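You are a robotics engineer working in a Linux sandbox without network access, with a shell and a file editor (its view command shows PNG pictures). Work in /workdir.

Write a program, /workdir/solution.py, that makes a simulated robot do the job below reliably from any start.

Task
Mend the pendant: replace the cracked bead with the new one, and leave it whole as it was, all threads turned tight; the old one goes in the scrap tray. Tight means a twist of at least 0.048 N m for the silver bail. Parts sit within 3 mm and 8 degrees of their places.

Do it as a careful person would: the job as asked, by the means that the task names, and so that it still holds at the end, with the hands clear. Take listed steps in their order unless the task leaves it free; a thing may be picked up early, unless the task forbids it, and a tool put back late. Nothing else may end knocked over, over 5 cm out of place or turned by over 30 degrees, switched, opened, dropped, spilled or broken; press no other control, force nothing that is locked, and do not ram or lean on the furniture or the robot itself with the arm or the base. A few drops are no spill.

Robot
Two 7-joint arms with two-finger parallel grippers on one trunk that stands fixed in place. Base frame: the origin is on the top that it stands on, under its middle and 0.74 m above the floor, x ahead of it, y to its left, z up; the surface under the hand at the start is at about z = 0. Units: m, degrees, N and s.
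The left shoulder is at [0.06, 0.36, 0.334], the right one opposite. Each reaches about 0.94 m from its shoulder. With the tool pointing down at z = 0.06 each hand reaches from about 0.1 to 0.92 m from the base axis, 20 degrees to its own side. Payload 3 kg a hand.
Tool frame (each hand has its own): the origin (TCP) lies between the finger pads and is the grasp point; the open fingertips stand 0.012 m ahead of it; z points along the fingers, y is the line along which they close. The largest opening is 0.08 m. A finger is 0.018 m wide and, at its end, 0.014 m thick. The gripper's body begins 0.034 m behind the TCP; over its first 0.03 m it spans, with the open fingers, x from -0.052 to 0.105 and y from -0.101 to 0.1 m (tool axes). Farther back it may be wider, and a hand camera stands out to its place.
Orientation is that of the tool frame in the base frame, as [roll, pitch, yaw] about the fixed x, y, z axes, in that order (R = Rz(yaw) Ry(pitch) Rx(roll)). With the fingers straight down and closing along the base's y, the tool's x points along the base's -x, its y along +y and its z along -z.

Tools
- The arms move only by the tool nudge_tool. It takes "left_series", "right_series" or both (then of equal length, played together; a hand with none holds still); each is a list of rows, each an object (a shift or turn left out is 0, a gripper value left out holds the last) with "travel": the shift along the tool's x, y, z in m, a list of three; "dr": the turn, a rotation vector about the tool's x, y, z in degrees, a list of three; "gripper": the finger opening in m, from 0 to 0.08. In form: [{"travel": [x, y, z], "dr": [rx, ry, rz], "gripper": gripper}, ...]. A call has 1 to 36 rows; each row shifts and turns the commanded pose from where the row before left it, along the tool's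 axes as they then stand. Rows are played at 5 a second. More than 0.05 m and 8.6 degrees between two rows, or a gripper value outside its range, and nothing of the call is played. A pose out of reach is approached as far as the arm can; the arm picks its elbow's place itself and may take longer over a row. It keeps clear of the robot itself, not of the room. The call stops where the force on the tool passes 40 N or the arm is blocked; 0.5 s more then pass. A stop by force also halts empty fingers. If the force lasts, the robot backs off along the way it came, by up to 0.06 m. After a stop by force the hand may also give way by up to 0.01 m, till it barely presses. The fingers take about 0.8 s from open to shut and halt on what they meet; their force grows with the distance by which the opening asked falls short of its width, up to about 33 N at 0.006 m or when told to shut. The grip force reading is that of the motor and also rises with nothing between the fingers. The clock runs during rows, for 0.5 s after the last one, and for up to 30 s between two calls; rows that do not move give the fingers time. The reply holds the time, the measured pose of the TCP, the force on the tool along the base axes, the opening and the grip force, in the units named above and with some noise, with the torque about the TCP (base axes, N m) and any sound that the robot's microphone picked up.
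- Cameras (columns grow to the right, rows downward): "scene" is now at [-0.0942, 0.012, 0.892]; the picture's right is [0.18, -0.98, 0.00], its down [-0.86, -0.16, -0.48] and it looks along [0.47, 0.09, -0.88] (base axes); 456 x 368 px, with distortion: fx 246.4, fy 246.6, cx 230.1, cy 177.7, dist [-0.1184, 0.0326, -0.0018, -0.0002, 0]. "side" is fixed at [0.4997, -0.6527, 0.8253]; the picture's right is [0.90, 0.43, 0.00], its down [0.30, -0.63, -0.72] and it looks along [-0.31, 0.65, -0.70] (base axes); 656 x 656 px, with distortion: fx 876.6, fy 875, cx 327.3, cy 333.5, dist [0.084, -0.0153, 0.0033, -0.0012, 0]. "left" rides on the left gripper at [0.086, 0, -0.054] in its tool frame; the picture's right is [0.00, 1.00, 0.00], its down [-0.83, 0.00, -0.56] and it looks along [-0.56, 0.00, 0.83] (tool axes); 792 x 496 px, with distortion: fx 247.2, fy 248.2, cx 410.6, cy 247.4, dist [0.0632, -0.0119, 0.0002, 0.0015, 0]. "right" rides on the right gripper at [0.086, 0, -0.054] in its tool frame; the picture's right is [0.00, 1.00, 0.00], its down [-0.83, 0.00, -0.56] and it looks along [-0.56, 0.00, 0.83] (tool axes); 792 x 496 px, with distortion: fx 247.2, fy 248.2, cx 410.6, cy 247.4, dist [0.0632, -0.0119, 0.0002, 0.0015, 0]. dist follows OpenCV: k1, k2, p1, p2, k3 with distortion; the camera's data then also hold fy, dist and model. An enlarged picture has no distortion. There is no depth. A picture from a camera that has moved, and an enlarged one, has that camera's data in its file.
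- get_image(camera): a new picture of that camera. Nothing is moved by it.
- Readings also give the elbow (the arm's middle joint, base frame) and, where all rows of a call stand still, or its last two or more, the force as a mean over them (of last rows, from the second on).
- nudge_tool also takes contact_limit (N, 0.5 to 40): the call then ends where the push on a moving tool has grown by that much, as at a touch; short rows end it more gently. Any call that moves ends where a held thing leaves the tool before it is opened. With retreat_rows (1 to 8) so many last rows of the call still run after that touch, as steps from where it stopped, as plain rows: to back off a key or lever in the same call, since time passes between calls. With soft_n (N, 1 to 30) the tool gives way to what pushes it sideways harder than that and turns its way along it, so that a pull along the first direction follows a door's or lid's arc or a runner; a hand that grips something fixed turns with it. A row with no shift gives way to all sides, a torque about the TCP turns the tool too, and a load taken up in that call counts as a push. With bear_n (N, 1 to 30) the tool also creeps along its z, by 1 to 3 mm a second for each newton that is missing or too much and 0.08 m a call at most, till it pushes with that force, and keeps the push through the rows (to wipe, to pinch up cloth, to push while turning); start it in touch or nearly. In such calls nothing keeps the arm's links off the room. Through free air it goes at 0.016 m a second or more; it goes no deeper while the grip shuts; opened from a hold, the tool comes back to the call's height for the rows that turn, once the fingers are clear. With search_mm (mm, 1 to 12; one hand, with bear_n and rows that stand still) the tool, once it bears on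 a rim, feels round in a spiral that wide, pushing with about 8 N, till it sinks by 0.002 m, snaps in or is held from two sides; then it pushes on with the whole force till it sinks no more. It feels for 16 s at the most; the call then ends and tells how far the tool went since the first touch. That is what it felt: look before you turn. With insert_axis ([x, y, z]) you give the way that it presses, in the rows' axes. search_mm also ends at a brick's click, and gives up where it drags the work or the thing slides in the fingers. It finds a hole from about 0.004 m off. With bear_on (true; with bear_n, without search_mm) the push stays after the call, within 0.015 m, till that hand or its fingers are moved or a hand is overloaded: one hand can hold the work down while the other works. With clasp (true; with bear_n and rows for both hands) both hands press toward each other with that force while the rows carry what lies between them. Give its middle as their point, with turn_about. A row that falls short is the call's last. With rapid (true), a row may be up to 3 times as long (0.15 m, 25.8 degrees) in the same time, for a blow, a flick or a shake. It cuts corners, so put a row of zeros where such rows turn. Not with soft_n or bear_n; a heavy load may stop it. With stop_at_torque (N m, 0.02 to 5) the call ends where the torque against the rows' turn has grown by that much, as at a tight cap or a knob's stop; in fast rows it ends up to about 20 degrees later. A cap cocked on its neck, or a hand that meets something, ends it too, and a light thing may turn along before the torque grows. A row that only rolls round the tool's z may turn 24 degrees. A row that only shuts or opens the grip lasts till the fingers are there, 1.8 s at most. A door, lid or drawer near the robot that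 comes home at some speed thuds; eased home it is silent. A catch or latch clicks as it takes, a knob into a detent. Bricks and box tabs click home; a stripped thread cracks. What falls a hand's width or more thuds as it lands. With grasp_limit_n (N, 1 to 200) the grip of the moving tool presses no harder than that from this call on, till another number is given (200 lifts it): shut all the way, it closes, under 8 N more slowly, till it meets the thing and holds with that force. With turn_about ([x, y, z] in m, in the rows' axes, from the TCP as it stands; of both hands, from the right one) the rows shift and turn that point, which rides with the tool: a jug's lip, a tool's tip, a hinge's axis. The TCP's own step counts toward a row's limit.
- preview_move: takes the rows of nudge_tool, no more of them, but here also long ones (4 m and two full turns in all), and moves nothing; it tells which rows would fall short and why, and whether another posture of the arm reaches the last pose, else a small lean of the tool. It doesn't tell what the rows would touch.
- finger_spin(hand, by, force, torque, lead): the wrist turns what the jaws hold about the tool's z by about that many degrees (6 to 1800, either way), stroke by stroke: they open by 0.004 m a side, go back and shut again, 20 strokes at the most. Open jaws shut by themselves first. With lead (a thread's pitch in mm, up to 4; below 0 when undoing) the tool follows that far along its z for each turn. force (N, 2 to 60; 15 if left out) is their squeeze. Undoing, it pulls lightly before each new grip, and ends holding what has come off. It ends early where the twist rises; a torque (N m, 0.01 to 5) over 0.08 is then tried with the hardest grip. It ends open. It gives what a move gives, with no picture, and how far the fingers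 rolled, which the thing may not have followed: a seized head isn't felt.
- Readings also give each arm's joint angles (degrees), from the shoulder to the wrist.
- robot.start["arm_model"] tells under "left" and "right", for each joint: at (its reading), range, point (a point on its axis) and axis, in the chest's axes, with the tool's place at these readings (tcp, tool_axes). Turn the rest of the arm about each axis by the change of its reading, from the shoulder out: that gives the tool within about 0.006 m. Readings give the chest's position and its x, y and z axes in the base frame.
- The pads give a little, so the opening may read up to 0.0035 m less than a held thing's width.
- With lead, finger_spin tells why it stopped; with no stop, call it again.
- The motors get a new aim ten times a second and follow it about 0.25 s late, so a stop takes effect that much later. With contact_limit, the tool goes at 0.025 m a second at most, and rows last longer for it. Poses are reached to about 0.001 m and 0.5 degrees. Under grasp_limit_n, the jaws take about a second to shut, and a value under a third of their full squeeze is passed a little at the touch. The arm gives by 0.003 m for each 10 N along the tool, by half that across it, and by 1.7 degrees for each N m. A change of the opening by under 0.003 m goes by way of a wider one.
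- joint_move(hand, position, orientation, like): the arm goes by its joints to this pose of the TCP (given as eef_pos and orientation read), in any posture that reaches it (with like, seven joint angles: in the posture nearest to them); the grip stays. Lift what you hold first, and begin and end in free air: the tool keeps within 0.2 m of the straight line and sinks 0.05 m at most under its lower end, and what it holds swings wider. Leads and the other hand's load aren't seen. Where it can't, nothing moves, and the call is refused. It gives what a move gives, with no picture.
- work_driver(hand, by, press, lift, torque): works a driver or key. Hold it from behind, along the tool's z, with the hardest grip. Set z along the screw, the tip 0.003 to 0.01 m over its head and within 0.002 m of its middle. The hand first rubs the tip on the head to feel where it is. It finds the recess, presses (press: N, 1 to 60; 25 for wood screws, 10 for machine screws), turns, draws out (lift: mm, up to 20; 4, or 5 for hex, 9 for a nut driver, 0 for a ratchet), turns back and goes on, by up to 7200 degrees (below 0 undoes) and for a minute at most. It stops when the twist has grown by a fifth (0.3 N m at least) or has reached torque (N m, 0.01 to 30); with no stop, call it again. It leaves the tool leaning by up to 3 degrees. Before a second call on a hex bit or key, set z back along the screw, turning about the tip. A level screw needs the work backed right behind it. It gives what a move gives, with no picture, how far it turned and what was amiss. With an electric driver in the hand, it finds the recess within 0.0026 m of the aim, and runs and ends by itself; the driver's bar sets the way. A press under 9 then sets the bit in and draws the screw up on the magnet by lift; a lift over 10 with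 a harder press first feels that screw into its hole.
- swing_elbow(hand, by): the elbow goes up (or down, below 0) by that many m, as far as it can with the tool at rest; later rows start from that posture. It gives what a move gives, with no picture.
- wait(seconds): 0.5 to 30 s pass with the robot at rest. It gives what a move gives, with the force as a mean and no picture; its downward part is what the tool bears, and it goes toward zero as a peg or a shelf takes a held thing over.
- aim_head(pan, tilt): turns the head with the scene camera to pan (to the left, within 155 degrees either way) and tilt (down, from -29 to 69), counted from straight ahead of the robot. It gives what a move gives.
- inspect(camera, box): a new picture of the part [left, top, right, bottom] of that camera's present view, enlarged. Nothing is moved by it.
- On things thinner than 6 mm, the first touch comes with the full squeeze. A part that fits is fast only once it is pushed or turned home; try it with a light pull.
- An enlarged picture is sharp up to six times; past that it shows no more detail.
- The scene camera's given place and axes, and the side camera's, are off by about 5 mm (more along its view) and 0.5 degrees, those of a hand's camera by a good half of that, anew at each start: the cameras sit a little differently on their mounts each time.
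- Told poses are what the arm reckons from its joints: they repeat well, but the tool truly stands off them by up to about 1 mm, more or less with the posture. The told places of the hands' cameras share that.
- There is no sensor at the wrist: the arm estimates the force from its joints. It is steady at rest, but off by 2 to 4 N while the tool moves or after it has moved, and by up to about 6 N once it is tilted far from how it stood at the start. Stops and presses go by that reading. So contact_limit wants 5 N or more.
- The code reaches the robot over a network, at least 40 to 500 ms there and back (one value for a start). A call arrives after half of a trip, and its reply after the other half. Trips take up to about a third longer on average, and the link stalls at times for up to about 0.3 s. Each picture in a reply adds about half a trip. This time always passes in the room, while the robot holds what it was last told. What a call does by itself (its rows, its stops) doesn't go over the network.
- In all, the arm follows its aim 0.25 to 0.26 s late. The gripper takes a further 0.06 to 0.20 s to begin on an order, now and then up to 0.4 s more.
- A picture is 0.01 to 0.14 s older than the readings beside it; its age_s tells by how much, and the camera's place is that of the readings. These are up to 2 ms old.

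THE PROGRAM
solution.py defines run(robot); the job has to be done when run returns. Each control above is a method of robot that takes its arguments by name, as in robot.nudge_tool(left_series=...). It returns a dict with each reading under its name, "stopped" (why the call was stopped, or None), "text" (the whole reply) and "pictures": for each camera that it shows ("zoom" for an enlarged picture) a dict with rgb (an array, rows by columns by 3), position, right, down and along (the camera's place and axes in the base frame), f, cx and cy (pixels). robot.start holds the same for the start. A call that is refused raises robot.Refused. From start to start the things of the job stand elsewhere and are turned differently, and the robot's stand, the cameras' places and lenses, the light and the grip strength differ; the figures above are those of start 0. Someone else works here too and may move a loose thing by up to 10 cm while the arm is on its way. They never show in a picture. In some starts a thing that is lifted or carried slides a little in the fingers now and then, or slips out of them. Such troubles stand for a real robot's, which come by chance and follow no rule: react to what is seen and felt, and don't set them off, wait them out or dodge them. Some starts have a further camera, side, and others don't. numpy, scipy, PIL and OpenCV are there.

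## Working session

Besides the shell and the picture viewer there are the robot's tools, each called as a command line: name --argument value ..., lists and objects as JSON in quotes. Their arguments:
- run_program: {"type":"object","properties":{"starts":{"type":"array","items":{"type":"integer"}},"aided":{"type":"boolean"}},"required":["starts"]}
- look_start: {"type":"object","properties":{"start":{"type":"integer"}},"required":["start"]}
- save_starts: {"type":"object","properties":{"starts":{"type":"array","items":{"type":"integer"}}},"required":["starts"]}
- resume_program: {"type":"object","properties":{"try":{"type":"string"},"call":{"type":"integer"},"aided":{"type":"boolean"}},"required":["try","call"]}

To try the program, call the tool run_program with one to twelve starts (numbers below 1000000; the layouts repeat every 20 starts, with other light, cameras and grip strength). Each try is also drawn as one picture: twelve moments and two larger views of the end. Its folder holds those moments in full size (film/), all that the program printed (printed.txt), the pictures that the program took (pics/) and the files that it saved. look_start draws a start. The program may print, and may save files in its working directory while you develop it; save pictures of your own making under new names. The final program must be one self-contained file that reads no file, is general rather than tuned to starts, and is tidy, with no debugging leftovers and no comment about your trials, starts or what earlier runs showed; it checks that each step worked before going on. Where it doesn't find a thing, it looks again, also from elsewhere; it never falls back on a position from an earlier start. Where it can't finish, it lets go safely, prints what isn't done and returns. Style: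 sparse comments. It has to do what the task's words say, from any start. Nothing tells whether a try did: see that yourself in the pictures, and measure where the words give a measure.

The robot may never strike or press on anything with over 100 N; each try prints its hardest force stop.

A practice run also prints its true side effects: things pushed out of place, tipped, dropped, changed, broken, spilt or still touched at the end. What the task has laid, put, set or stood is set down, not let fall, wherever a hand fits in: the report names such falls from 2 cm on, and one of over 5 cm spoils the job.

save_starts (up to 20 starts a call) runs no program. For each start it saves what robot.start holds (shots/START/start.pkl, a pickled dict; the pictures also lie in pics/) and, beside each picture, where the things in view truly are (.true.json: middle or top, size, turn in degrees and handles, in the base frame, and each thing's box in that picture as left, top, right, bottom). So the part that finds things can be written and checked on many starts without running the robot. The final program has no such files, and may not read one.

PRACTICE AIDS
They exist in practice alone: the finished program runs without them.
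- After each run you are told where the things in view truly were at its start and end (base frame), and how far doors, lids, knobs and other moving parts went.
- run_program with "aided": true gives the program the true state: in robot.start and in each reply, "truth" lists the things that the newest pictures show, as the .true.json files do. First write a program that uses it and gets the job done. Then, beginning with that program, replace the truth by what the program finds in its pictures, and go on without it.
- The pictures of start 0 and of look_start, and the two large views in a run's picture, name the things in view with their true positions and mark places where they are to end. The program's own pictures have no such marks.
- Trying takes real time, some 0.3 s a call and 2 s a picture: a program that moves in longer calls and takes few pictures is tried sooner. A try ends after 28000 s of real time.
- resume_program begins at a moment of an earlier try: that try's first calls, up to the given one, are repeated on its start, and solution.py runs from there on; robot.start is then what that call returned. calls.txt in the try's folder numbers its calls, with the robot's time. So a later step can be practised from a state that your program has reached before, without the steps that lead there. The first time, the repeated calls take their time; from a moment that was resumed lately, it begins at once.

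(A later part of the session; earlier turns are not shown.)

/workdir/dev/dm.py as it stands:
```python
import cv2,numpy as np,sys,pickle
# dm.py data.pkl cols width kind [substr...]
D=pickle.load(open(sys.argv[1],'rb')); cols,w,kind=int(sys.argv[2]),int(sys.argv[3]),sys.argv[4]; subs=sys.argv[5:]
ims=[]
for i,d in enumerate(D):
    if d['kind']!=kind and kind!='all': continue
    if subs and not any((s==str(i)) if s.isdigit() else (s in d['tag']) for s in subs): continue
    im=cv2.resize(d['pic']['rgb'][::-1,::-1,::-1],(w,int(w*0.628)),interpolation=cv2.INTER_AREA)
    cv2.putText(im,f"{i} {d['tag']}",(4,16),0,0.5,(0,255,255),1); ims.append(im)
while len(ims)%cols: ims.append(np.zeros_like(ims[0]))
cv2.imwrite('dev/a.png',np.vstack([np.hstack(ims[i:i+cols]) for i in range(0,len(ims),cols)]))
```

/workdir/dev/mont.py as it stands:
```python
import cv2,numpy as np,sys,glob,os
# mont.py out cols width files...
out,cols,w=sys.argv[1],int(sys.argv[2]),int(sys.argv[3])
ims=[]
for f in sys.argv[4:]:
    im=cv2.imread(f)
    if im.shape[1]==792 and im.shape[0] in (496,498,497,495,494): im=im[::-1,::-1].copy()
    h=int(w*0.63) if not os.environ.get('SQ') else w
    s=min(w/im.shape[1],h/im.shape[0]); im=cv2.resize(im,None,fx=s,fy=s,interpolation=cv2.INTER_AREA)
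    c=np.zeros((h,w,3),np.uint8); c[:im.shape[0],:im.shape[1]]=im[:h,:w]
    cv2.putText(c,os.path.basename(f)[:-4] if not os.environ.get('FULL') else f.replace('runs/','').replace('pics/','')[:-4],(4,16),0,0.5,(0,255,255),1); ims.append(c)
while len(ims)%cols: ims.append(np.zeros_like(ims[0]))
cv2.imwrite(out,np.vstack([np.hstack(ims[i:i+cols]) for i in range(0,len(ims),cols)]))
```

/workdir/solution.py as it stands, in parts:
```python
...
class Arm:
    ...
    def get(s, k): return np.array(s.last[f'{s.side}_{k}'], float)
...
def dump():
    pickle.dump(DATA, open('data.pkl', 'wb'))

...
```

View /workdir/dev/a.png

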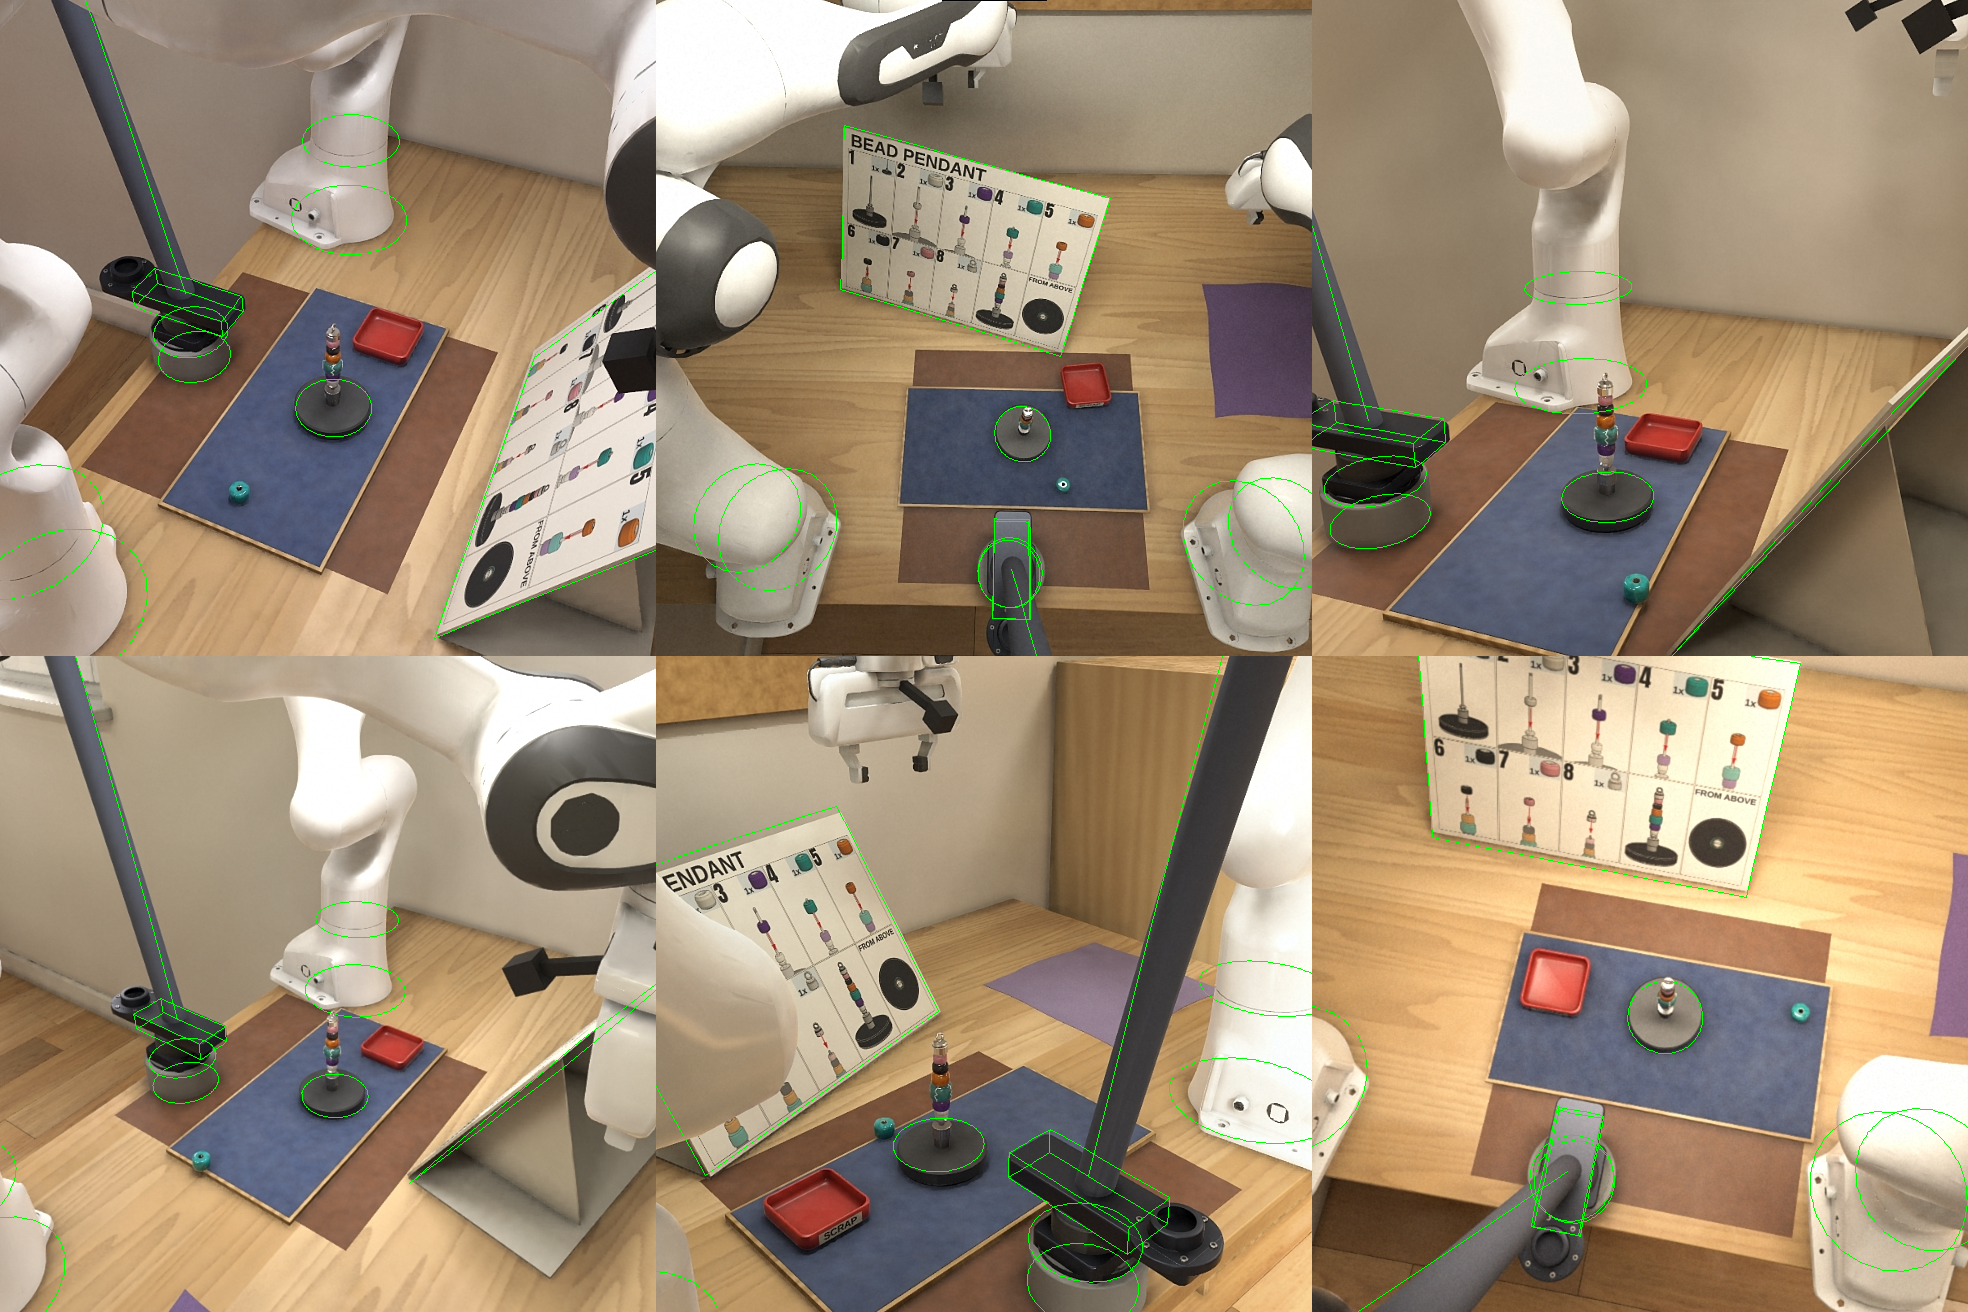

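run_program --starts '[0]' --aided true

```text
start 0: the program ran to its end; ended at 8 s after 18 calls; force stops 0; side effects: none; picture: runs/008_start0/film.png
truly, at the start (base frame, m): white bead middle [0.21, -0.02, 0.065], turned -90.0 degrees; purple bead middle [0.21, -0.02, 0.076], turned -90.0 degrees; new bead middle [0.169, -0.175, 0.016], turned 171.0 degrees; amber bead middle [0.21, -0.02, 0.105], turned -90.0 degrees; black bead middle [0.21, -0.02, 0.117], turned -90.0 degrees; pink bead middle [0.21, -0.02, 0.128], turned -90.0 degrees; silver bail middle [0.21, -0.02, 0.145], turned -90.0 degrees; cracked bead middle [0.21, -0.02, 0.091], turned -90.0 degrees; scrap tray top [0.225, 0.12, 0.012], turned 90.0 degrees; pendant leaflet middle [0.507, -0.018, 0.133], turned -88.0 degrees
truly, at the end (base frame, m): white bead middle [0.21, -0.02, 0.065], turned -90.0 degrees; purple bead middle [0.21, -0.02, 0.076], turned -90.0 degrees; new bead middle [0.169, -0.175, 0.016], turned 171.0 degrees; amber bead middle [0.21, -0.02, 0.105], turned -90.0 degrees; black bead middle [0.21, -0.02, 0.117], turned -90.0 degrees; pink bead middle [0.21, -0.02, 0.128], turned -90.0 degrees; silver bail middle [0.21, -0.02, 0.145], turned -90.0 degrees; cracked bead middle [0.21, -0.02, 0.091], turned -90.0 degrees; scrap tray top [0.225, 0.12, 0.012], turned 90.0 degrees; pendant vice middle [0.21, -0.02, 0.074], turned -90.0 degrees; blue work board middle [0.19, -0.02, 0.004], turned -90.0 degrees; pendant leaflet middle [0.507, -0.018, 0.133], turned -88.0 degrees; scrap tray middle [0.225, 0.12, 0.017], turned -90.0 degrees
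, 0.011], 'yaw': -90.0, 'tilt': 0, 'foot_top_z': [0.112, 0.123]}, {'name': 'pink bead', 'centre': [0.21, -0.02, 0.128], 'size': [0.014, 0.013, 0.01], 'yaw': -90.0, 'tilt': 0, 'foot_top_z': [0.123, 0.133]}, {'name': 'silver bail', 'centre': [0.21, -0.02, 0.145], 'size': [0.015, 0.014, 0.023], 'yaw': -90.0, 'tilt': 0, 'foot_top_z': [0.134, 0.157]}, {'name': 'cracked bead', 'centre': [0.21, -0.02, 0.091], 'size': [0.022, 0.021, 0.016], 'yaw': -90.0, 'tilt': 0, 'foot_top_z': [0.083, 0.099]}, {'name': 'scrap tray', 'top': [0.225, 0.12, 0.012], 'size': [0.066, 0.066], 'yaw': 90.0}, {'name': 'pendant vice', 'centre': [0.21, -0.02, 0.074], 'size': [0.092, 0.092, 0.132], 'yaw': -90.0, 'tilt': 0, 'foot_top_z': [0.008, 0.14]}, {'name': 'blue work board', 'centre': [0.19, -0.02, 0.004], 'size': [0.4, 0.2, 0.008], 'yaw': -90.0, 'tilt': 0, 'foot_top_z': [0.0, 0.008]}, {'name': 'pendant leaflet', 'centre': [0.507, -0.018, 0.133], 'size': [0.42, 0.193, 0.265], 'yaw': -88.0, 'tilt': 0, 'foot_top_z': [0.0, 0.265]}, {'name': 'scrap tray', 'centre': [0.225, 0.12, 0.017], 'size': [0.075, 0.075, 0.018], 'yaw': -90.0, 'tilt': 0, 'foot_top_z': [0.008, 0.026]}], 'pictures': {}}
0.02 0.18 right hand would fall short: row 1 (row 1: joint 4 at its end (1 is at the shoulder); short by 0.139 m and 0.0 degrees; no clear posture reaches the last pose from here; it does with the tool turned by [-26.0, 15.0, 0.0] degrees about the base axes)
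0.02 0.22 every row is in reach
0.02 0.26 every row is in reach
0.02 0.3 every row is in reach
0.17 0.18 right hand would fall short: row 1 (row 1: joint 2, 4 at its end (1 is at the shoulder); short by 0.072 m and 0.0 degrees; another posture of the arm reaches the last pose)
0.17 0.22 right hand would fall short: row 1 (row 1: joint 2, 4 at its end (1 is at the shoulder); short by 0.035 m and 0.0 degrees; another posture of the arm reaches the last pose)
0.17 0.26 every row is in reach
0.17 0.3 every row is in reach
[0.113, -0.012, 0.02] 0 right hand would fall short: row 1 (row 1: the arm would meet the robot's body; short by 0.027 m and 5.0 degrees; no clear posture reaches the last pose from here; it does with the tool turned by [0.0, 15.0, 0.0] degrees about the base axes)
[0.113, -0.012, 0.02] 30 every row is in reach
[0.113, -0.012, 0.02] 150 every row is in reach
[0.113, -0.012, 0.02] 180 every row is in reach
[0.125, -0.06, 0.02] 150 every row is in reach
[0.125, -0.06, 0.02] 40 every row is in reach
[0.1, 0.1, 0.02] 90 every row is in reach
```

```bash
cd /workdir; head -c 2200 runs/008_start0/printed.txt
```

```text
 2.0 [0.4208 0.3303 0.3792] [-0.  -0.1] err [ 0.8  0.3 -0.8] F [ 2.  -1.2 -1.6] w 0.08 0.0 q [  4.9 -35.3  -0.1 145.3  -0.1  70.    4.8]
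 6.6 [ 0.2793 -0.1005  0.251 ] [59.8  0. ] err [-0.7 -0.5  1. ] F [ 1.4 -0.6 -0.7] w 0.08 0.1 q [ 35.3 -32.   15.5 161.8  10.7  49.7 -18.2]
{'stopped': None, 'text': 'right hand would fall short: row 1 (row 1: joint 4 at its end (1 is at the shoulder); short by 0.139 m and 0.0 degrees; no clear posture reaches the last pose from here; it does with the tool turned by [-26.0, 15.0, 0.0] degrees about the base axes)', 'right hand would fall short': 'row 1 (row 1: joint 4 at its end (1 is at the shoulder); short by 0.139 m and 0.0 degrees; no clear posture reaches the last pose from here; it does with the tool turned by [-26.0, 15.0, 0.0] degrees about the base axes)', 'truth': [{'name': 'white bead', 'centre': [0.21, -0.02, 0.065], 'size': [0.014, 0.013, 0.01], 'yaw': -90.0, 'tilt': 0, 'foot_top_z': [0.06, 0.07]}, {'name': 'purple bead', 'centre': [0.21, -0.02, 0.076], 'size': [0.018, 0.017, 0.013], 'yaw': -90.0, 'tilt': 0, 'foot_top_z': [0.07, 0.083]}, {'name': 'new bead', 'centre': [0.169, -0.175, 0.016], 'size': [0.022, 0.021, 0.016], 'yaw': 171.0, 'tilt': 0, 'foot_top_z': [0.008, 0.024]}, {'name': 'amber bead', 'centre': [0.21, -0.02, 0.105], 'size': [0.018, 0.017, 0.013], 'yaw': -90.0, 'tilt': 0, 'foot_top_z': [0.099, 0.112]}, {'name': 'black bead', 'centre': [0.21, -0.02, 0.117], 'size': [0.016, 0.015, 0.011], 'yaw': -90.0, 'tilt': 0, 'foot_top_z': [0.112, 0.123]}, {'name': 'pink bead', 'centre': [0.21, -0.02, 0.128], 'size': [0.014, 0.013, 0.01], 'yaw': -90.0, 'tilt': 0, 'foot_top_z': [0.123, 0.133]}, {'name': 'silver bail', 'centre': [0.21, -0.02, 0.145], 'size': [0.015, 0.014, 0.023], 'yaw': -90.0, 'tilt': 0, 'foot_top_z': [0.134, 0.157]}, {'name': 'cracked bead', 'centre': [0.21, -0.02, 0.091], 'size': [0.022, 0.021, 0.016], 'yaw': -90.0, 'tilt': 0, 'foot_top_z':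 [0.083, 0.099]}, {'name': 'scrap tray', 'top': [0.225, 0.12, 0.012], 'size': [0.066, 0.066], 'yaw': 90.0}, {'name': 'pendant vice', 'centre': [0.21, -0.02, 0.074], 'size': [0.092, 0.092, 0.132], 'yaw': -90.0, 'tilt': 0, 'foot_top_z': [0.008, 0.14]}, {'name': 'bl
```

```bash
cd /workdir
cat > dev/m_motion.py <<'EOF'
import cv2
import numpy as np
from scipy import ndimage
from scipy.spatial.transform import Rotation

UP = np.array([0.0, 0.0, 1.0])
TIP = 0.012            # fingertips ahead of the TCP
SAFE_Z = 0.19
BOARD_Z = 0.008
SHOULDERS = {"left": np.array([0.06, 0.36]), "right": np.array([0.06, -0.36])}


class Trouble(Exception):
    """A step did not work; it may be tried again."""


def unit(v):
    return v / np.linalg.norm(v, axis=-1, keepdims=True)


def heading(degrees):
    return np.array([np.cos(np.radians(degrees)), np.sin(np.radians(degrees)), 0.0])


def azimuth(v):
    return np.degrees(np.arctan2(v[1], v[0]))


def attitude(yaw, tilt=0.0):
    """Tool axes with the fingers down; the camera looks toward yaw, and tilt raises it."""
    return Rotation.from_euler("ZY", [yaw, tilt], degrees=True).as_matrix() @ np.diag([-1.0, 1.0, -1.0])


# ---------------------------------------------------------------- clearance

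def box_points(low, high, step=0.012):
    axes = [np.linspace(a, b, int(np.ceil((b - a) / step)) + 1) for a, b in zip(low, high)]
    points = np.stack(np.meshgrid(*axes), -1).reshape(-1, 3)
    return points[((points == low) | (points == high)).any(1)]


BODY = np.vstack([box_points((-0.024, -0.101, -0.046), (0.024, 0.101, -0.034)),
                  box_points((-0.032, -0.101, -0.16), (0.032, 0.101, -0.046)),
                  box_points((-0.047, -0.047, -0.26), (0.047, 0.047, -0.095)),
                  box_points((-0.052, -0.024, -0.085), (-0.028, 0.024, -0.034)),
                  box_points((0.03, -0.008, -0.1), (0.075, 0.008, -0.05)),
                  box_points((0.07, -0.016, -0.085), (0.108, 0.016, -0.04))])
FINGER = np.vstack([box_points((-0.009, 0.0, -0.006), (0.009, 0.0145, 0.009), 0.005),
                    box_points((-0.006, 0.0, 0.009), (0.006, 0.0145, TIP), 0.005),
                    box_points((-0.0105, 0.011, -0.034), (0.0105, 0.027, -0.014), 0.008)])


def column(flat, height):
    """Distance to a thing that stands on the table, from the distances to its outline and its top."""
    return np.hypot(np.maximum(flat, 0), np.maximum(height, 0)) + np.minimum(np.maximum(flat, height), 0)


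def round_thing(centre, radius, top):
    return lambda p: column(np.hypot(p[:, 0] - centre[0], p[:, 1] - centre[1]) - radius, p[:, 2] - top)


def square_thing(centre, turn, half, top):
    axes = np.c_[heading(turn), heading(turn + 90)][:2]

    def distance(p):
        d = np.abs((p[:, :2] - centre[:2]) @ axes) - half
        return column(column(d[:, 0], d[:, 1]), p[:, 2] - top)
    return distance


def leaflet_thing(foot, turn):
    def distance(p):
        d = p - np.r_[foot[:2], 0.0]
        back, side = d @ heading(turn), np.abs(d @ heading(turn + 90)) - 0.21
        return column(side, np.maximum(0.504 * p[:, 2] - 0.864 * back, p[:, 2] - 0.265))
    return distance


ROBOT_THINGS = [square_thing(np.zeros(2), 0, (0.068, 0.026), 0.112), round_thing((0, 0), 0.05, 0.08),
                round_thing((-0.02, 0), 0.02, 0.3),
                *[round_thing(s, 0.085, 0.3) for s in SHOULDERS.values()]]


def room_for(side, pos, yaw, tilt, opening, things):
    """1 where the hand has room to spare at this pose, 0 or less where it touches or cannot reach."""
    axes = attitude(yaw, tilt)
    flange = pos - 0.207 * axes[:, 2]
    to_shoulder = SHOULDERS[side] - flange[:2]
    reach = np.linalg.norm(to_shoulder)
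    if not 0.265 < reach < 0.78:
        return -1.0
    body = BODY @ axes.T + pos
    finger = FINGER + [0, opening / 2, 0]
    fingers = np.vstack([finger, finger * [1, -1, 1]]) @ axes.T + pos
    wrist = (flange + 0.088 * np.r_[to_shoulder / reach, 0.0])[None]
    body_gap = min([body[:, 2].min() - BOARD_Z] + [min(t(body).min(), t(wrist)[0] - 0.06) for t in things])
    finger_gap = min(t(fingers).min() for t in things)
    return min((body_gap - 0.003) / 0.017, (finger_gap - 0.0005) / 0.006, 1.0)


def easy_yaw(side, pos):
    """The yaw at which the last joint is in the middle of its range."""
    return azimuth(pos[:2] - SHOULDERS[side]) + (-45 if side == "left" else 45)


# ---------------------------------------------------------------- hands

class Hand:
    def __init__(self, robot, side):
        self.robot, self.side, self.reply = robot, side, robot.start
        self.sign = 1 if side == "left" else -1
        self.lens_shift, self.lens_turn = np.zeros(3), np.eye(3)

    def read(self, name):
        return np.array(self.reply[f"{self.side}_{name}"], float)

    @property
    def pos(self):
        return self.read("eef_pos")

    @property
    def axes(self):
        return Rotation.from_euler("xyz", self.read("orientation"), degrees=True).as_matrix()

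    @property
    def width(self):
        return float(self.read("width"))

    @property
    def angles(self):
        """Yaw, unwrapped by the last joint, and tilt."""
        axes = self.axes
        yaw = azimuth(axes[:, 1]) - 90
        rough = azimuth(self.pos[:2] - SHOULDERS[self.side]) + self.sign * self.read("joint angles")[6]
        return yaw + 360 * round((rough - yaw) / 360), np.degrees(np.arctan2(axes[2, 0], -axes[2, 2]))

    def play(self, rows, **options):
        for i in range(0, len(rows), 36):
            self.reply = self.robot.nudge_tool(**{f"{self.side}_series": rows[i:i + 36]}, **options)
            if self.reply["stopped"]:
                return False
        return True

    def move(self, pos, yaw=None, tilt=None, opening=None, speed=0.15, **options):
        """A straight move, eased at both ends; False if it was stopped."""
        start, axes = self.pos, self.axes
        yaw0, tilt0 = self.angles
        turn = np.array([0.0 if yaw is None else yaw - yaw0, 0.0 if tilt is None else tilt - tilt0])
        way = np.asarray(pos, float) - start
        count = int(np.ceil(max(np.linalg.norm(way) / (0.2 * speed), np.linalg.norm(turn) / 7.5, 1)))
        steps = np.ones(count) if count < 3 else np.r_[0.5, np.ones(count - 1), 0.5]
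        steps /= steps.sum()
        rows = []
        for step, done in zip(steps, np.cumsum(steps)):
            after = attitude(yaw0 + turn[0] * done, tilt0 + turn[1] * done)
            rows.append({"travel": (axes.T @ way * step).tolist(),
                         "dr": Rotation.from_matrix(axes.T @ after).as_rotvec(degrees=True).tolist()})
            axes = after
        if opening is not None:
            rows[0]["gripper"] = opening
        return self.play(rows + [{}], **options)

    def go(self, pos, yaw=None, tilt=None, **options):
        """A move that has to arrive."""
        for _ in range(2):
            if not self.move(pos, yaw, tilt, **options):
                raise Trouble(f"the {self.side} hand was stopped: {self.reply['stopped']}")
            turned = yaw is None or abs(self.angles[0] - yaw) < 2
            if turned and np.linalg.norm(self.pos - pos) < 0.002:
                return
        raise Trouble(f"the {self.side} hand fell short")

    def rise(self, height=SAFE_Z):
        if self.pos[2] < height - 0.003:
            self.go(np.r_[self.pos[:2], height])

    def travel(self, pos, yaw, tilt=0.0, **options):
        """Up, across above everything on the board, and down."""
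        self.rise()
        self.go(np.r_[pos[:2], max(pos[2], SAFE_Z)], yaw, tilt, **options)
        if pos[2] < SAFE_Z:
            self.go(pos, yaw, tilt)

    def grip(self, opening, force=200):
        self.play([{"gripper": opening}, {}, {}], grasp_limit_n=force)
EOF
cat > dev/quick.py <<'EOF'

import pickle
np.set_printoptions(precision=4, suppress=True, linewidth=200)
DATA=[]
def brief(r, side):
    return '; '.join(l.replace(side+'_','') for l in r['text'].split('\n') if not l.startswith(('left' if side=='right' else 'right', 'chest', 'head', side+'_elbow', side+'_joint', side+'_ori', side+' joints')))
def project(pic, P):
    d = np.atleast_2d(P) - pic['position']
    z = d @ pic['along']; x = d @ pic['right']/z; y = d @ pic['down']/z
    k1,k2,p1,p2,k3 = pic['dist']; r2 = x*x+y*y
    g = 1+k1*r2+k2*r2**2+k3*r2**3
    return np.c_[pic['f']*x*g+pic['cx'], pic['fy']*y*g+pic['cy']]
TR={}
def rec(h, tag, kind, pic, r):
    for t in r.get('truth', []):
        if 'centre' in t: TR[t['name']]=t
    DATA.append(dict(tag=tag, kind=kind, side=h.side, pic=pic, pos=h.pos, rot=h.axes, width=h.width, truth=dict(TR)))
def wide(h, tag):
    r=h.robot.get_image(camera=h.side); rec(h, tag, 'wide', r['pictures'][h.side], r); return r['pictures'][h.side]
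def zoom(h, tag, P, half=41):
    p=dict(h.robot.start['pictures'][h.side]); 
    R0=Rotation.from_euler('xyz',h.robot.start[h.side+'_orientation'],degrees=True).as_matrix()
    Q=R0@(h.axes.T@(np.array(P)-h.pos))+h.robot.start[h.side+'_eef_pos']
    u,v=project(p,Q)[0]; w=half*1.59
    u,v=np.clip(u,w,792-w),np.clip(v,half,496-half)
    r=h.robot.inspect(camera=h.side, box=[int(u-w),int(v-half),int(u+w),int(v+half)])
    rec(h, tag, 'zoom', r['pictures']['zoom'], r)
def tru(n): t=TR[n]; return f"{n} {t['centre']} yaw {t['yaw']} tilt {t['tilt']}"
H={'silver bail':.023,'pink bead':.010,'black bead':.011,'amber bead':.013,'new bead':.016,'cracked bead':.016}
FOOT={'silver bail':.134,'pink bead':.123,'black bead':.112,'amber bead':.099,'new bead':.083}
def run(robot):
    try: job(robot)
    except Trouble as e:
        print('TROUBLE', e)
        for h in HANDS.values():
            h.reply=robot.wait(seconds=2); wide(h,'trouble')
        for n in H: print('  ',tru(n))
    finally: pickle.dump(DATA,open('data.pkl','wb'))
HANDS={}
def job(robot):
    for s in SHOULDERS:
        h=HANDS[s]=Hand(robot,s); zoom(h,'fingers',h.pos+[0,0,-0.003],105)
    for h in HANDS.values(): h.go([0.42,0.33*h.sign,0.38],0,0)
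    h=HANDS['left']; h.go([0.25,0.0,0.32],0,0); wide(h,'survey'); zoom(h,'survey',[0.24,0.0,0],125)
    pin=lambda z: np.r_[TR['pendant vice']['centre'][:2],z]
    if pin(0)[1]>0.03:
        h.go([0.42,0.33,0.38],0,0); h=HANDS['right']; h.go([0.25,0.05,0.32],0,0)
    Y0=-15*h.sign
    def things(skip, on_table=False):
        L=TR['pendant leaflet']; tr=TR['scrap tray']
        t=ROBOT_THINGS+[round_thing(pin(0),.012,.141),round_thing(pin(0),.046,.023),leaflet_thing(np.array(L['centre'])-.0965*heading(L['yaw']+90),L['yaw']+90),square_thing(np.array(tr['centre']),tr['yaw'],(.038,.038),.034)]
        t+=[round_thing(TR[n]['centre'],.011,TR[n]['foot_top_z'][1]) for n in H if n!=skip]
        if on_table: t.append(square_thing(np.array(TR['blue work board']['centre']),0,(.1,.2),.008))
        return t
    def plan(p,n,opening,on_table=False):
        t=things(n,on_table); e=easy_yaw(h.side,p)
        return max((room_for(h.side,p,y,0,opening,t)-0.002*abs(y-Y0)-0.001*abs(y-e),y) for y in np.arange(e-125,e+126,10))
    def spot(n):
        best=[]
        for x in np.arange(.125,.27,.02):
            for y in np.arange(-.17,.171,.02)+pin(0)[1]:
                p=np.array([x,y,.022]); tt=things(n)
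                gap=min(t(np.array([[x,y,.01]]))[0] for t in tt)
                if gap<.04 or np.linalg.norm(p[:2]-SHOULDERS[h.side])<.29: continue
                best.append((min(gap,.06)*10+min(np.linalg.norm(p[:2]-pin(0)[:2]),.12)*8,x,y))
        best=[(s+plan(np.array([x,y,.022]),n,.03)[0],x,y) for s,x,y in sorted(best)[-8:]]
        _,x,y=max(best); p=np.array([x,y,.022]); return p,plan(p,n,.03)[1]
    def held(n,tag):
        zoom(h,tag+' '+n,h.pos-[0,0,.010 if n!='silver bail' else .007],44)
        t=TR[n]; print(f'  {tag} {n} t={h.reply["time"]} w={h.width} inhand',np.round(h.axes.T@(np.array(t['centre'])-h.pos)*1000,1),'tilt',t['tilt'])
    def park(n):
        p,yaw=spot(n); h.travel(p+[0,0,.012],yaw); held(n,'low')
        ok=h.move(p,speed=.02,contact_limit=8); h.grip(.03); h.go(p+[0,0,.03]); zoom(h,'parked '+n,p-[0,0,.008]); print('parked',ok,p,yaw,tru(n))
    h.travel(pin(.18),Y0-60*h.sign,opening=.03); zoom(h,'stack b',pin(.135),44)
    h.go(pin(.18),Y0); zoom(h,'stack a',pin(.135),44)
    h.go(pin(.148),speed=.05); zoom(h,'at bail',pin(.14),44)
    for i in range(4):
        h.reply=robot.finger_spin(hand=h.side,by=-1800,force=15,lead=-0.8); print(brief(h.reply,h.side))
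        if h.width<.018: break
    h.go(np.r_[h.pos[:2],.168],speed=.05); h.go(pin(.168),Y0,0); held('silver bail','off'); zoom(h,'pin silver bail',pin(.138))
    park('silver bail')
    for n in ('pink bead','black bead','amber bead'):
        h.travel(pin(.168),Y0); zoom(h,'top '+n,pin(.132))
        h.go(pin(FOOT[n]+.014),speed=.05); h.grip(0,15); held(n,'gripped')
        h.go(pin(.168),speed=.05); held(n,'off'); park(n)
    h.travel(pin(.168),Y0-60*h.sign,opening=.036); zoom(h,'top b cracked',pin(.132))
    h.go(pin(.168),Y0); zoom(h,'top cracked',pin(.132))
    off=attitude(Y0,40)@[-.002,0,.007]
    h.go(pin(.17)-off,Y0,40); h.go(pin(.091)-off,speed=.05); h.grip(0,15); held('cracked bead','gripped')
    h.go(pin(.17)-off,speed=.05); held('cracked bead','off')
    c=np.array(TR['scrap tray']['centre']); yaw=Y0
    h.travel(np.r_[c[:2],.09],yaw,15); wide(h,'tray'); held('cracked bead','low')
    c=np.array(TR['scrap tray']['centre']); off=attitude(yaw,15)@[-.002,0,.007]
    h.go(np.r_[c[:2],.05]-off); h.move(np.r_[c[:2],.015]-off,speed=.02,contact_limit=6); print('tray',h.pos,h.reply['stopped'])
    h.grip(.028); h.go(h.pos+[0,0,.05]); zoom(h,'scrapped',np.r_[c[:2],.02],60); print(tru('cracked bead'))
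    for n in ('new bead','amber bead','black bead','pink bead','silver bail'):
        up=.005 if n=='new bead' else .002
        for k in range(3):
            t=TR[n]; p=np.r_[t['centre'][:2],t['foot_top_z'][0]+up+TIP]; w=t['size'][0]+.013
            sc,yaw=plan(p,n,w,t['foot_top_z'][0]<.004); print('pick',n,p,sc,yaw)
            h.travel(p+[0,0,.03],yaw,opening=w); zoom(h,'pick '+n,t['centre'])
            if np.linalg.norm(np.array(TR[n]['centre'])-t['centre'])<.003: break
            print('MOVED',tru(n)); wide(h,'moved')
        h.go(p,speed=.05); h.grip(0,15); held(n,'picked')
        h.travel(pin(.168),Y0); held(n,'over'); zoom(h,'pin '+n,pin(.138))
        z=max(FOOT[n]+up+TIP,.108) if n!='silver bail' else .150
        ok=h.move(pin(z),speed=.02,contact_limit=7); print('thread',n,ok,h.pos,h.read('contact_force')); held(n,'on')
        if n=='silver bail': break
        h.grip(w); h.go(pin(.168),speed=.06); zoom(h,'done '+n,pin(FOOT[n]+.015),50); print(tru(n))
    for i in range(4):
        h.reply=robot.finger_spin(hand=h.side,by=1800,force=15,lead=0.8,torque=0.06); print(brief(h.reply,h.side))
        zoom(h,'spun',pin(.14),44); print(tru(n), TR[n]['foot_top_z'])
        if h.reply['stopped'] or 'stopped' in h.reply['text']: break
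    h.rise(); h.go(pin(.18),Y0,0); zoom(h,'end',pin(.125),55)
EOF
cat dev/m_motion.py dev/quick.py > solution.py
```

```text
(no output)
```

run_program --starts '[0]' --aided true

```text
start 0: the program ran to its end; ended at 471 s after 190 calls; force stops 0; side effects: none; picture: runs/009_start0/film.png
truly, at the start (base frame, m): white bead middle [0.21, -0.02, 0.065], turned -90.0 degrees; purple bead middle [0.21, -0.02, 0.076], turned -90.0 degrees; new bead middle [0.169, -0.175, 0.016], turned 171.0 degrees; amber bead middle [0.21, -0.02, 0.105], turned -90.0 degrees; black bead middle [0.21, -0.02, 0.117], turned -90.0 degrees; pink bead middle [0.21, -0.02, 0.128], turned -90.0 degrees; silver bail middle [0.21, -0.02, 0.145], turned -90.0 degrees; cracked bead middle [0.21, -0.02, 0.091], turned -90.0 degrees; scrap tray top [0.225, 0.12, 0.012], turned 90.0 degrees; pendant leaflet middle [0.507, -0.018, 0.133], turned -88.0 degrees
truly, at the end (base frame, m): white bead middle [0.211, -0.018, 0.065], turned -89.0 degrees; purple bead middle [0.211, -0.018, 0.076], turned -89.0 degrees; new bead middle [0.211, -0.018, 0.091], turned 176.0 degrees; amber bead middle [0.211, -0.018, 0.105], turned -88.0 degrees; black bead middle [0.211, -0.018, 0.117], turned -89.0 degrees; pink bead middle [0.211, -0.018, 0.128], turned -93.0 degrees; silver bail middle [0.211, -0.019, 0.145], turned -84.0 degrees; cracked bead middle [0.23, 0.119, 0.02], turned -88.0 degrees; scrap tray top [0.225, 0.12, 0.012], turned 90.0 degrees; pendant vice middle [0.211, -0.019, 0.074], turned -88.0 degrees; blue work board middle [0.19, -0.02, 0.004], turned -90.0 degrees; scrap tray middle [0.225, 0.12, 0.017], turned -90.0 degrees; pendant leaflet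 middle [0.507, -0.018, 0.133], turned -88.0 degrees; purple cloth middle [0.377, -0.474, 0.0], its own corners [[0.249, -0.343, 0.001], [0.244, -0.592, 0.001], [0.497, -0.599, 0.001], [0.501, -0.35, 0.002]], 100% lying open
tilt 0
pick new bead [ 0.169 -0.175  0.025] 0.8880314707892932 -18.48426460535339
  picked new bead t=253.3 w=0.0213 inhand [-0.2  0.2  8.8] tilt 0
  over new bead t=258.8 w=0.0213 inhand [-0.4  0.   9. ] tilt 0
thread new bead True [ 0.2098 -0.02    0.1073] [ 1.  -1.2  0.8]
  on new bead t=263.2 w=0.0213 inhand [-0.2  0.1  9.3] tilt 0
new bead [0.21, -0.019, 0.091] yaw 175.0 tilt 0
pick amber bead [0.145 0.071 0.022] 0.8922209193319305 -13.610459665965209
  picked amber bead t=276.6 w=0.0169 inhand [ 0.6 -0.1  6.5] tilt 1
  over amber bead t=282.6 w=0.0169 inhand [-0.2  0.3  5.8] tilt 1
thread amber bead True [ 0.2096 -0.0196  0.1136] [ 0.6 -1.   0.5]
  on amber bead t=286.7 w=0.0169 inhand [0.7 0.4 6.6] tilt 1
amber bead [0.209, -0.019, 0.105] yaw -88.0 tilt 0
pick black bead [ 0.245 -0.189  0.022] 0.8922451961697943 -21.377401915102894
  picked black bead t=299.6 w=0.0148 inhand [0.7 0.9 8. ] tilt 0
  over black bead t=305.1 w=0.0148 inhand [0.5 0.6 8. ] tilt 0
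thread black bead True [ 0.2105 -0.0193  0.1257] [ 0.1 -1.7  2.3]
  on black bead t=308.5 w=0.0148 inhand [0.5 0.2 7.7] tilt 0
black bead [0.21, -0.019, 0.117] yaw -87.0 tilt 0
pick pink bead [ 0.125 -0.11   0.022] 0.8792521237365487 -12.126061868274377
  picked pink bead t=321.6 w=0.0127 inhand [0.5 0.5 9.4] tilt 0
  over pink bead t=327.0 w=0.0127 inhand [ 0.9 -0.1  9. ] tilt 0
thread pink bead True [ 0.2103 -0.0194  0.137 ] [-0.9 -1.1  1.2]
  on pink bead t=329.8 w=0.0127 inhand [0.4 0.3 9. ] tilt 0
pink bead [0.21, -0.019, 0.128] yaw -89.0 tilt 0
pick silver bail [ 0.265 -0.129  0.022] 0.900489094566349 -17.255452716825545
  picked silver bail t=342.1 w=0.0141 inhand [-1.5 -0.1  2.5] tilt 0
  over silver bail t=347.5 w=0.0141 inhand [-0.7  0.5  1.8] tilt 0
thread silver bail True [ 0.2095 -0.0194  0.1504] [-3.1 -2.5  4.3]
  on silver bail t=349.8 w=0.0141 inhand [-0.4  0.5  2.4] tilt 0
time: 415.5; eef_pos: [0.21, -0.0195, 0.1479]; contact_force: [2.1, -2.0, 0.9]; mean force: [1.98, -1.92, 0.96]; ft_torque: [0.01, 0.1, 0.01]; width: 0.0234; grip_force: 0.1; fingers rolled: 768.0; strokes: 9
silver bail [0.211, -0.019, 0.147] yaw -132.0 tilt 0 [0.135, 0.158]
time: 462.9; eef_pos: [0.2106, -0.0189, 0.1464]; contact_force: [1.2, -1.0, 0.1]; mean force: [1.23, -1.06, 0.22]; ft_torque: [-0.1, 0.38, 0.07]; width: 0.0234; grip_force: 0.1; fingers rolled: 673.0; strokes: 6; stopped: the twist at the wrist rose to the torque asked for
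silver bail [0.211, -0.019, 0.145] yaw -84.0 tilt 0 [0.134, 0.157]
```

```bash
cd /workdir; tail -8 runs/009_start0/calls.txt; head -8 runs/009_start0/printed.txt | cut -c1-250
cat dev/m_motion.py dev/quick.py > solution.py; cat >> solution.py <<'EOF'

def run(robot):
    h=Hand(robot,'left'); h.reply=robot.wait(seconds=1)
    def show(tag):
        r=robot.wait(seconds=1); s=h.reply; h.reply=r
        T={t['name']:t for t in robot.get_image(camera='left')['truth']}
        print(tag, 'yaw %.1f'%h.angles[0], 'Tz', s['left_ft_torque'][2], r['left_ft_torque'][2], 'F', r['left_contact_force'], 'bail', T['silver bail']['yaw'], 'vice', T['pendant vice']['yaw'], [l for l in s['text'].split('\n') if 'sound' in l or 'stopped' in l])
    show('open'); show('open')
    h.grip(0,20); show('grip')
    for i in range(16):
        h.play([{'dr':[0,0,2 if i<8 else 5]},{}]); show('turn')
    h.grip(0.025); show('open')
EOF
```

```text
183 350.1 s inspect
184 415.5 s finger_spin
185 415.5 s inspect
186 462.9 s finger_spin
187 463.0 s inspect
188 464.3 s nudge_tool
189 470.5 s nudge_tool
190 470.5 s inspect
time: 90.4; eef_pos: [0.2096, -0.0198, 0.1495]; contact_force: [1.2, -1.2, -1.0]; mean force: [1.28, -1.45, -0.88]; ft_torque: [-0.1, 0.33, 0.07]; width: 0.023; grip_force: 0.0; fingers rolled: -950.0; strokes: 6
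time: 133.7; eef_pos: [0.2095, -0.0193, 0.1549]; contact_force: [0.5, -1.7, -1.0]; ft_torque: [-0.06, 0.12, 0.1]; width: 0.0141; grip_force: 12.8; fingers rolled: -540.0; strokes: 4; stopped: it has come off its thread and is still held
  off silver bail t=137.4 w=0.0137 inhand [-0.6  0.7  1.8] tilt 0
  low silver bail t=143.1 w=0.0137 inhand [-0.1  0.4  2.1] tilt 0
parked True [ 0.265 -0.13   0.022] -17.297157876787196 silver bail [0.265, -0.129, 0.019] yaw -90.0 tilt 0
  gripped pink bead t=156.8 w=0.0127 inhand [0.4 0.2 9.1] tilt 1
  off pink bead t=158.7 w=0.0127 inhand [ 0.2 -0.1  9.6] tilt 1
  low pink bead t=164.3 w=0.0127 inhand [1.  0.1 9.3] tilt 1
```

resume_program --try "009_start0" --call 187 --aided true

```text
start 0: the program ran to its end; ended at 519 s after 59 calls; force stops 0; side effects: none; picture: runs/010_start0/film.png
truly, at the start (base frame, m): white bead middle [0.21, -0.02, 0.065], turned -90.0 degrees; purple bead middle [0.21, -0.02, 0.076], turned -90.0 degrees; new bead middle [0.169, -0.175, 0.016], turned 171.0 degrees; amber bead middle [0.21, -0.02, 0.105], turned -90.0 degrees; black bead middle [0.21, -0.02, 0.117], turned -90.0 degrees; pink bead middle [0.21, -0.02, 0.128], turned -90.0 degrees; silver bail middle [0.21, -0.02, 0.145], turned -90.0 degrees; cracked bead middle [0.21, -0.02, 0.091], turned -90.0 degrees; scrap tray top [0.225, 0.12, 0.012], turned 90.0 degrees; pendant leaflet middle [0.507, -0.018, 0.133], turned -88.0 degrees
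truly, at the end (base frame, m): white bead middle [0.211, -0.018, 0.065], turned -89.0 degrees; purple bead middle [0.211, -0.018, 0.076], turned -89.0 degrees; new bead middle [0.211, -0.018, 0.091], turned 175.0 degrees; amber bead middle [0.211, -0.018, 0.105], turned -88.0 degrees; black bead middle [0.211, -0.018, 0.117], turned -90.0 degrees; pink bead middle [0.211, -0.018, 0.128], turned -94.0 degrees; silver bail middle [0.211, -0.019, 0.145], turned -87.0 degrees; cracked bead middle [0.23, 0.119, 0.02], turned -88.0 degrees; scrap tray top [0.225, 0.12, 0.012], turned 90.0 degrees; pendant vice middle [0.211, -0.019, 0.074], turned -89.0 degrees; blue work board middle [0.19, -0.02, 0.004], turned -90.0 degrees; scrap tray middle [0.225, 0.12, 0.017], turned -90.0 degrees; pendant leaflet middle [0.507, -0.018, 0.133], turned -88.0 degrees; purple cloth middle [0.377, -0.474, 0.0], its own corners [[0.249, -0.343, 0.001], [0.244, -0.592, 0.001], [0.497, -0.599, 0.001], [0.501, -0.35, 0.002]], 100% lying open
open yaw -204.0 Tz 0.07 0.06 F [1.4, -1.5, 0.3] bail -84.0 vice -88.0 []
open yaw -204.0 Tz 0.06 0.04 F [1.5, -1.3, 0.1] bail -84.0 vice -88.0 []
grip yaw -203.9 Tz 0.05 0.05 F [1.4, -1.0, 0.4] bail -84.0 vice -88.0 []
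turn yaw -205.6 Tz 0.02 -0.01 F [2.1, -1.1, 1.2] bail -85.0 vice -88.0 []
turn yaw -207.6 Tz 0.03 0.01 F [1.0, -2.0, 0.6] bail -87.0 vice -88.0 []
turn yaw -209.8 Tz 0.02 0.02 F [0.8, -1.0, 1.0] bail -87.0 vice -88.0 []
turn yaw -211.7 Tz 0.05 0.04 F [0.9, -1.4, 1.0] bail -87.0 vice -88.0 []
turn yaw -213.8 Tz 0.02 0.0 F [1.0, -1.2, -0.1] bail -87.0 vice -89.0 []
turn yaw -215.5 Tz 0.0 0.0 F [0.9, -1.1, -0.4] bail -87.0 vice -89.0 []
turn yaw -217.7 Tz -0.04 -0.03 F [0.8, -2.1, -0.1] bail -87.0 vice -89.0 []
turn yaw -219.8 Tz 0.01 0.0 F [0.9, -1.3, 0.3] bail -87.0 vice -89.0 []
turn yaw -224.9 Tz 0.06 0.05 F [0.2, -0.8, 0.8] bail -87.0 vice -89.0 []
turn yaw -229.8 Tz 0.05 0.06 F [2.0, -0.6, 0.4] bail -87.0 vice -89.0 []
turn yaw -234.8 Tz 0.18 0.12 F [1.0, -1.0, 1.3] bail -87.0 vice -89.0 []
turn yaw -239.9 Tz 0.19 0.14 F [0.8, -1.1, 0.2] bail -87.0 vice -89.0 []
turn yaw -244.8 Tz 0.17 0.15 F [0.8, -1.7, 0.1] bail -87.0 vice -89.0 []
turn yaw -249.6 Tz 0.2 0.18 F [0.6, -1.3, -0.3] bail -87.0 vice -89.0 []
turn yaw -254.8 Tz 0.18 0.17 F [0.7, -1.0, -1.2] bail -87.0 vice -89.0 []
turn yaw -259.6 Tz 0.1 0.09 F [0.1, -1.7, 0.0] bail -87.0 vice -89.0 []
open yaw -260.1 Tz 0.08 0.09 F [0.0, -1.0, 0.1] bail -87.0 vice -89.0 []
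```

```bash
cd /workdir; cat dev/m_motion.py dev/quick.py > solution.py; cat >> solution.py <<'EOF'

def run(robot):
    h=Hand(robot,'left'); h.reply=robot.wait(seconds=1)
    def show(tag):
        s=h.reply; r=robot.wait(seconds=0.5); h.reply=r
        T={t['name']:t for t in robot.get_image(camera='left')['truth']}
        print(tag, 'yaw %.1f'%h.angles[0], 'Tz', s['left_ft_torque'][2], r['left_ft_torque'][2], 'w', s['left_width'], s['left_grip_force'], 'bail', T['silver bail']['yaw'], 'vice', T['pendant vice']['yaw'], T['blue work board']['yaw'], [l for l in s['text'].split('\n') if 'sound' in l or 'stopped' in l or 'rolled' in l or 'strokes' in l])
    show('open')
    h.move(h.pos,-80,0); show('back')
    for f,t in ((15,0.06),(15,0.08),(30,0.08),(15,0.1),(15,0.15),(15,0.25),(15,0.5)):
        h.reply=robot.finger_spin(hand='left',by=60,force=f,lead=0.8,torque=t); show(f'spin {f} {t}')
    h.move(h.pos,-80,0); h.grip(0,200); show('hard')
    for i in range(4):
        h.play([{'dr':[0,0,4]}]*2+[{}]); show('turn')
    h.grip(0.025); show('open')
EOF
```

```text
(no output)
```

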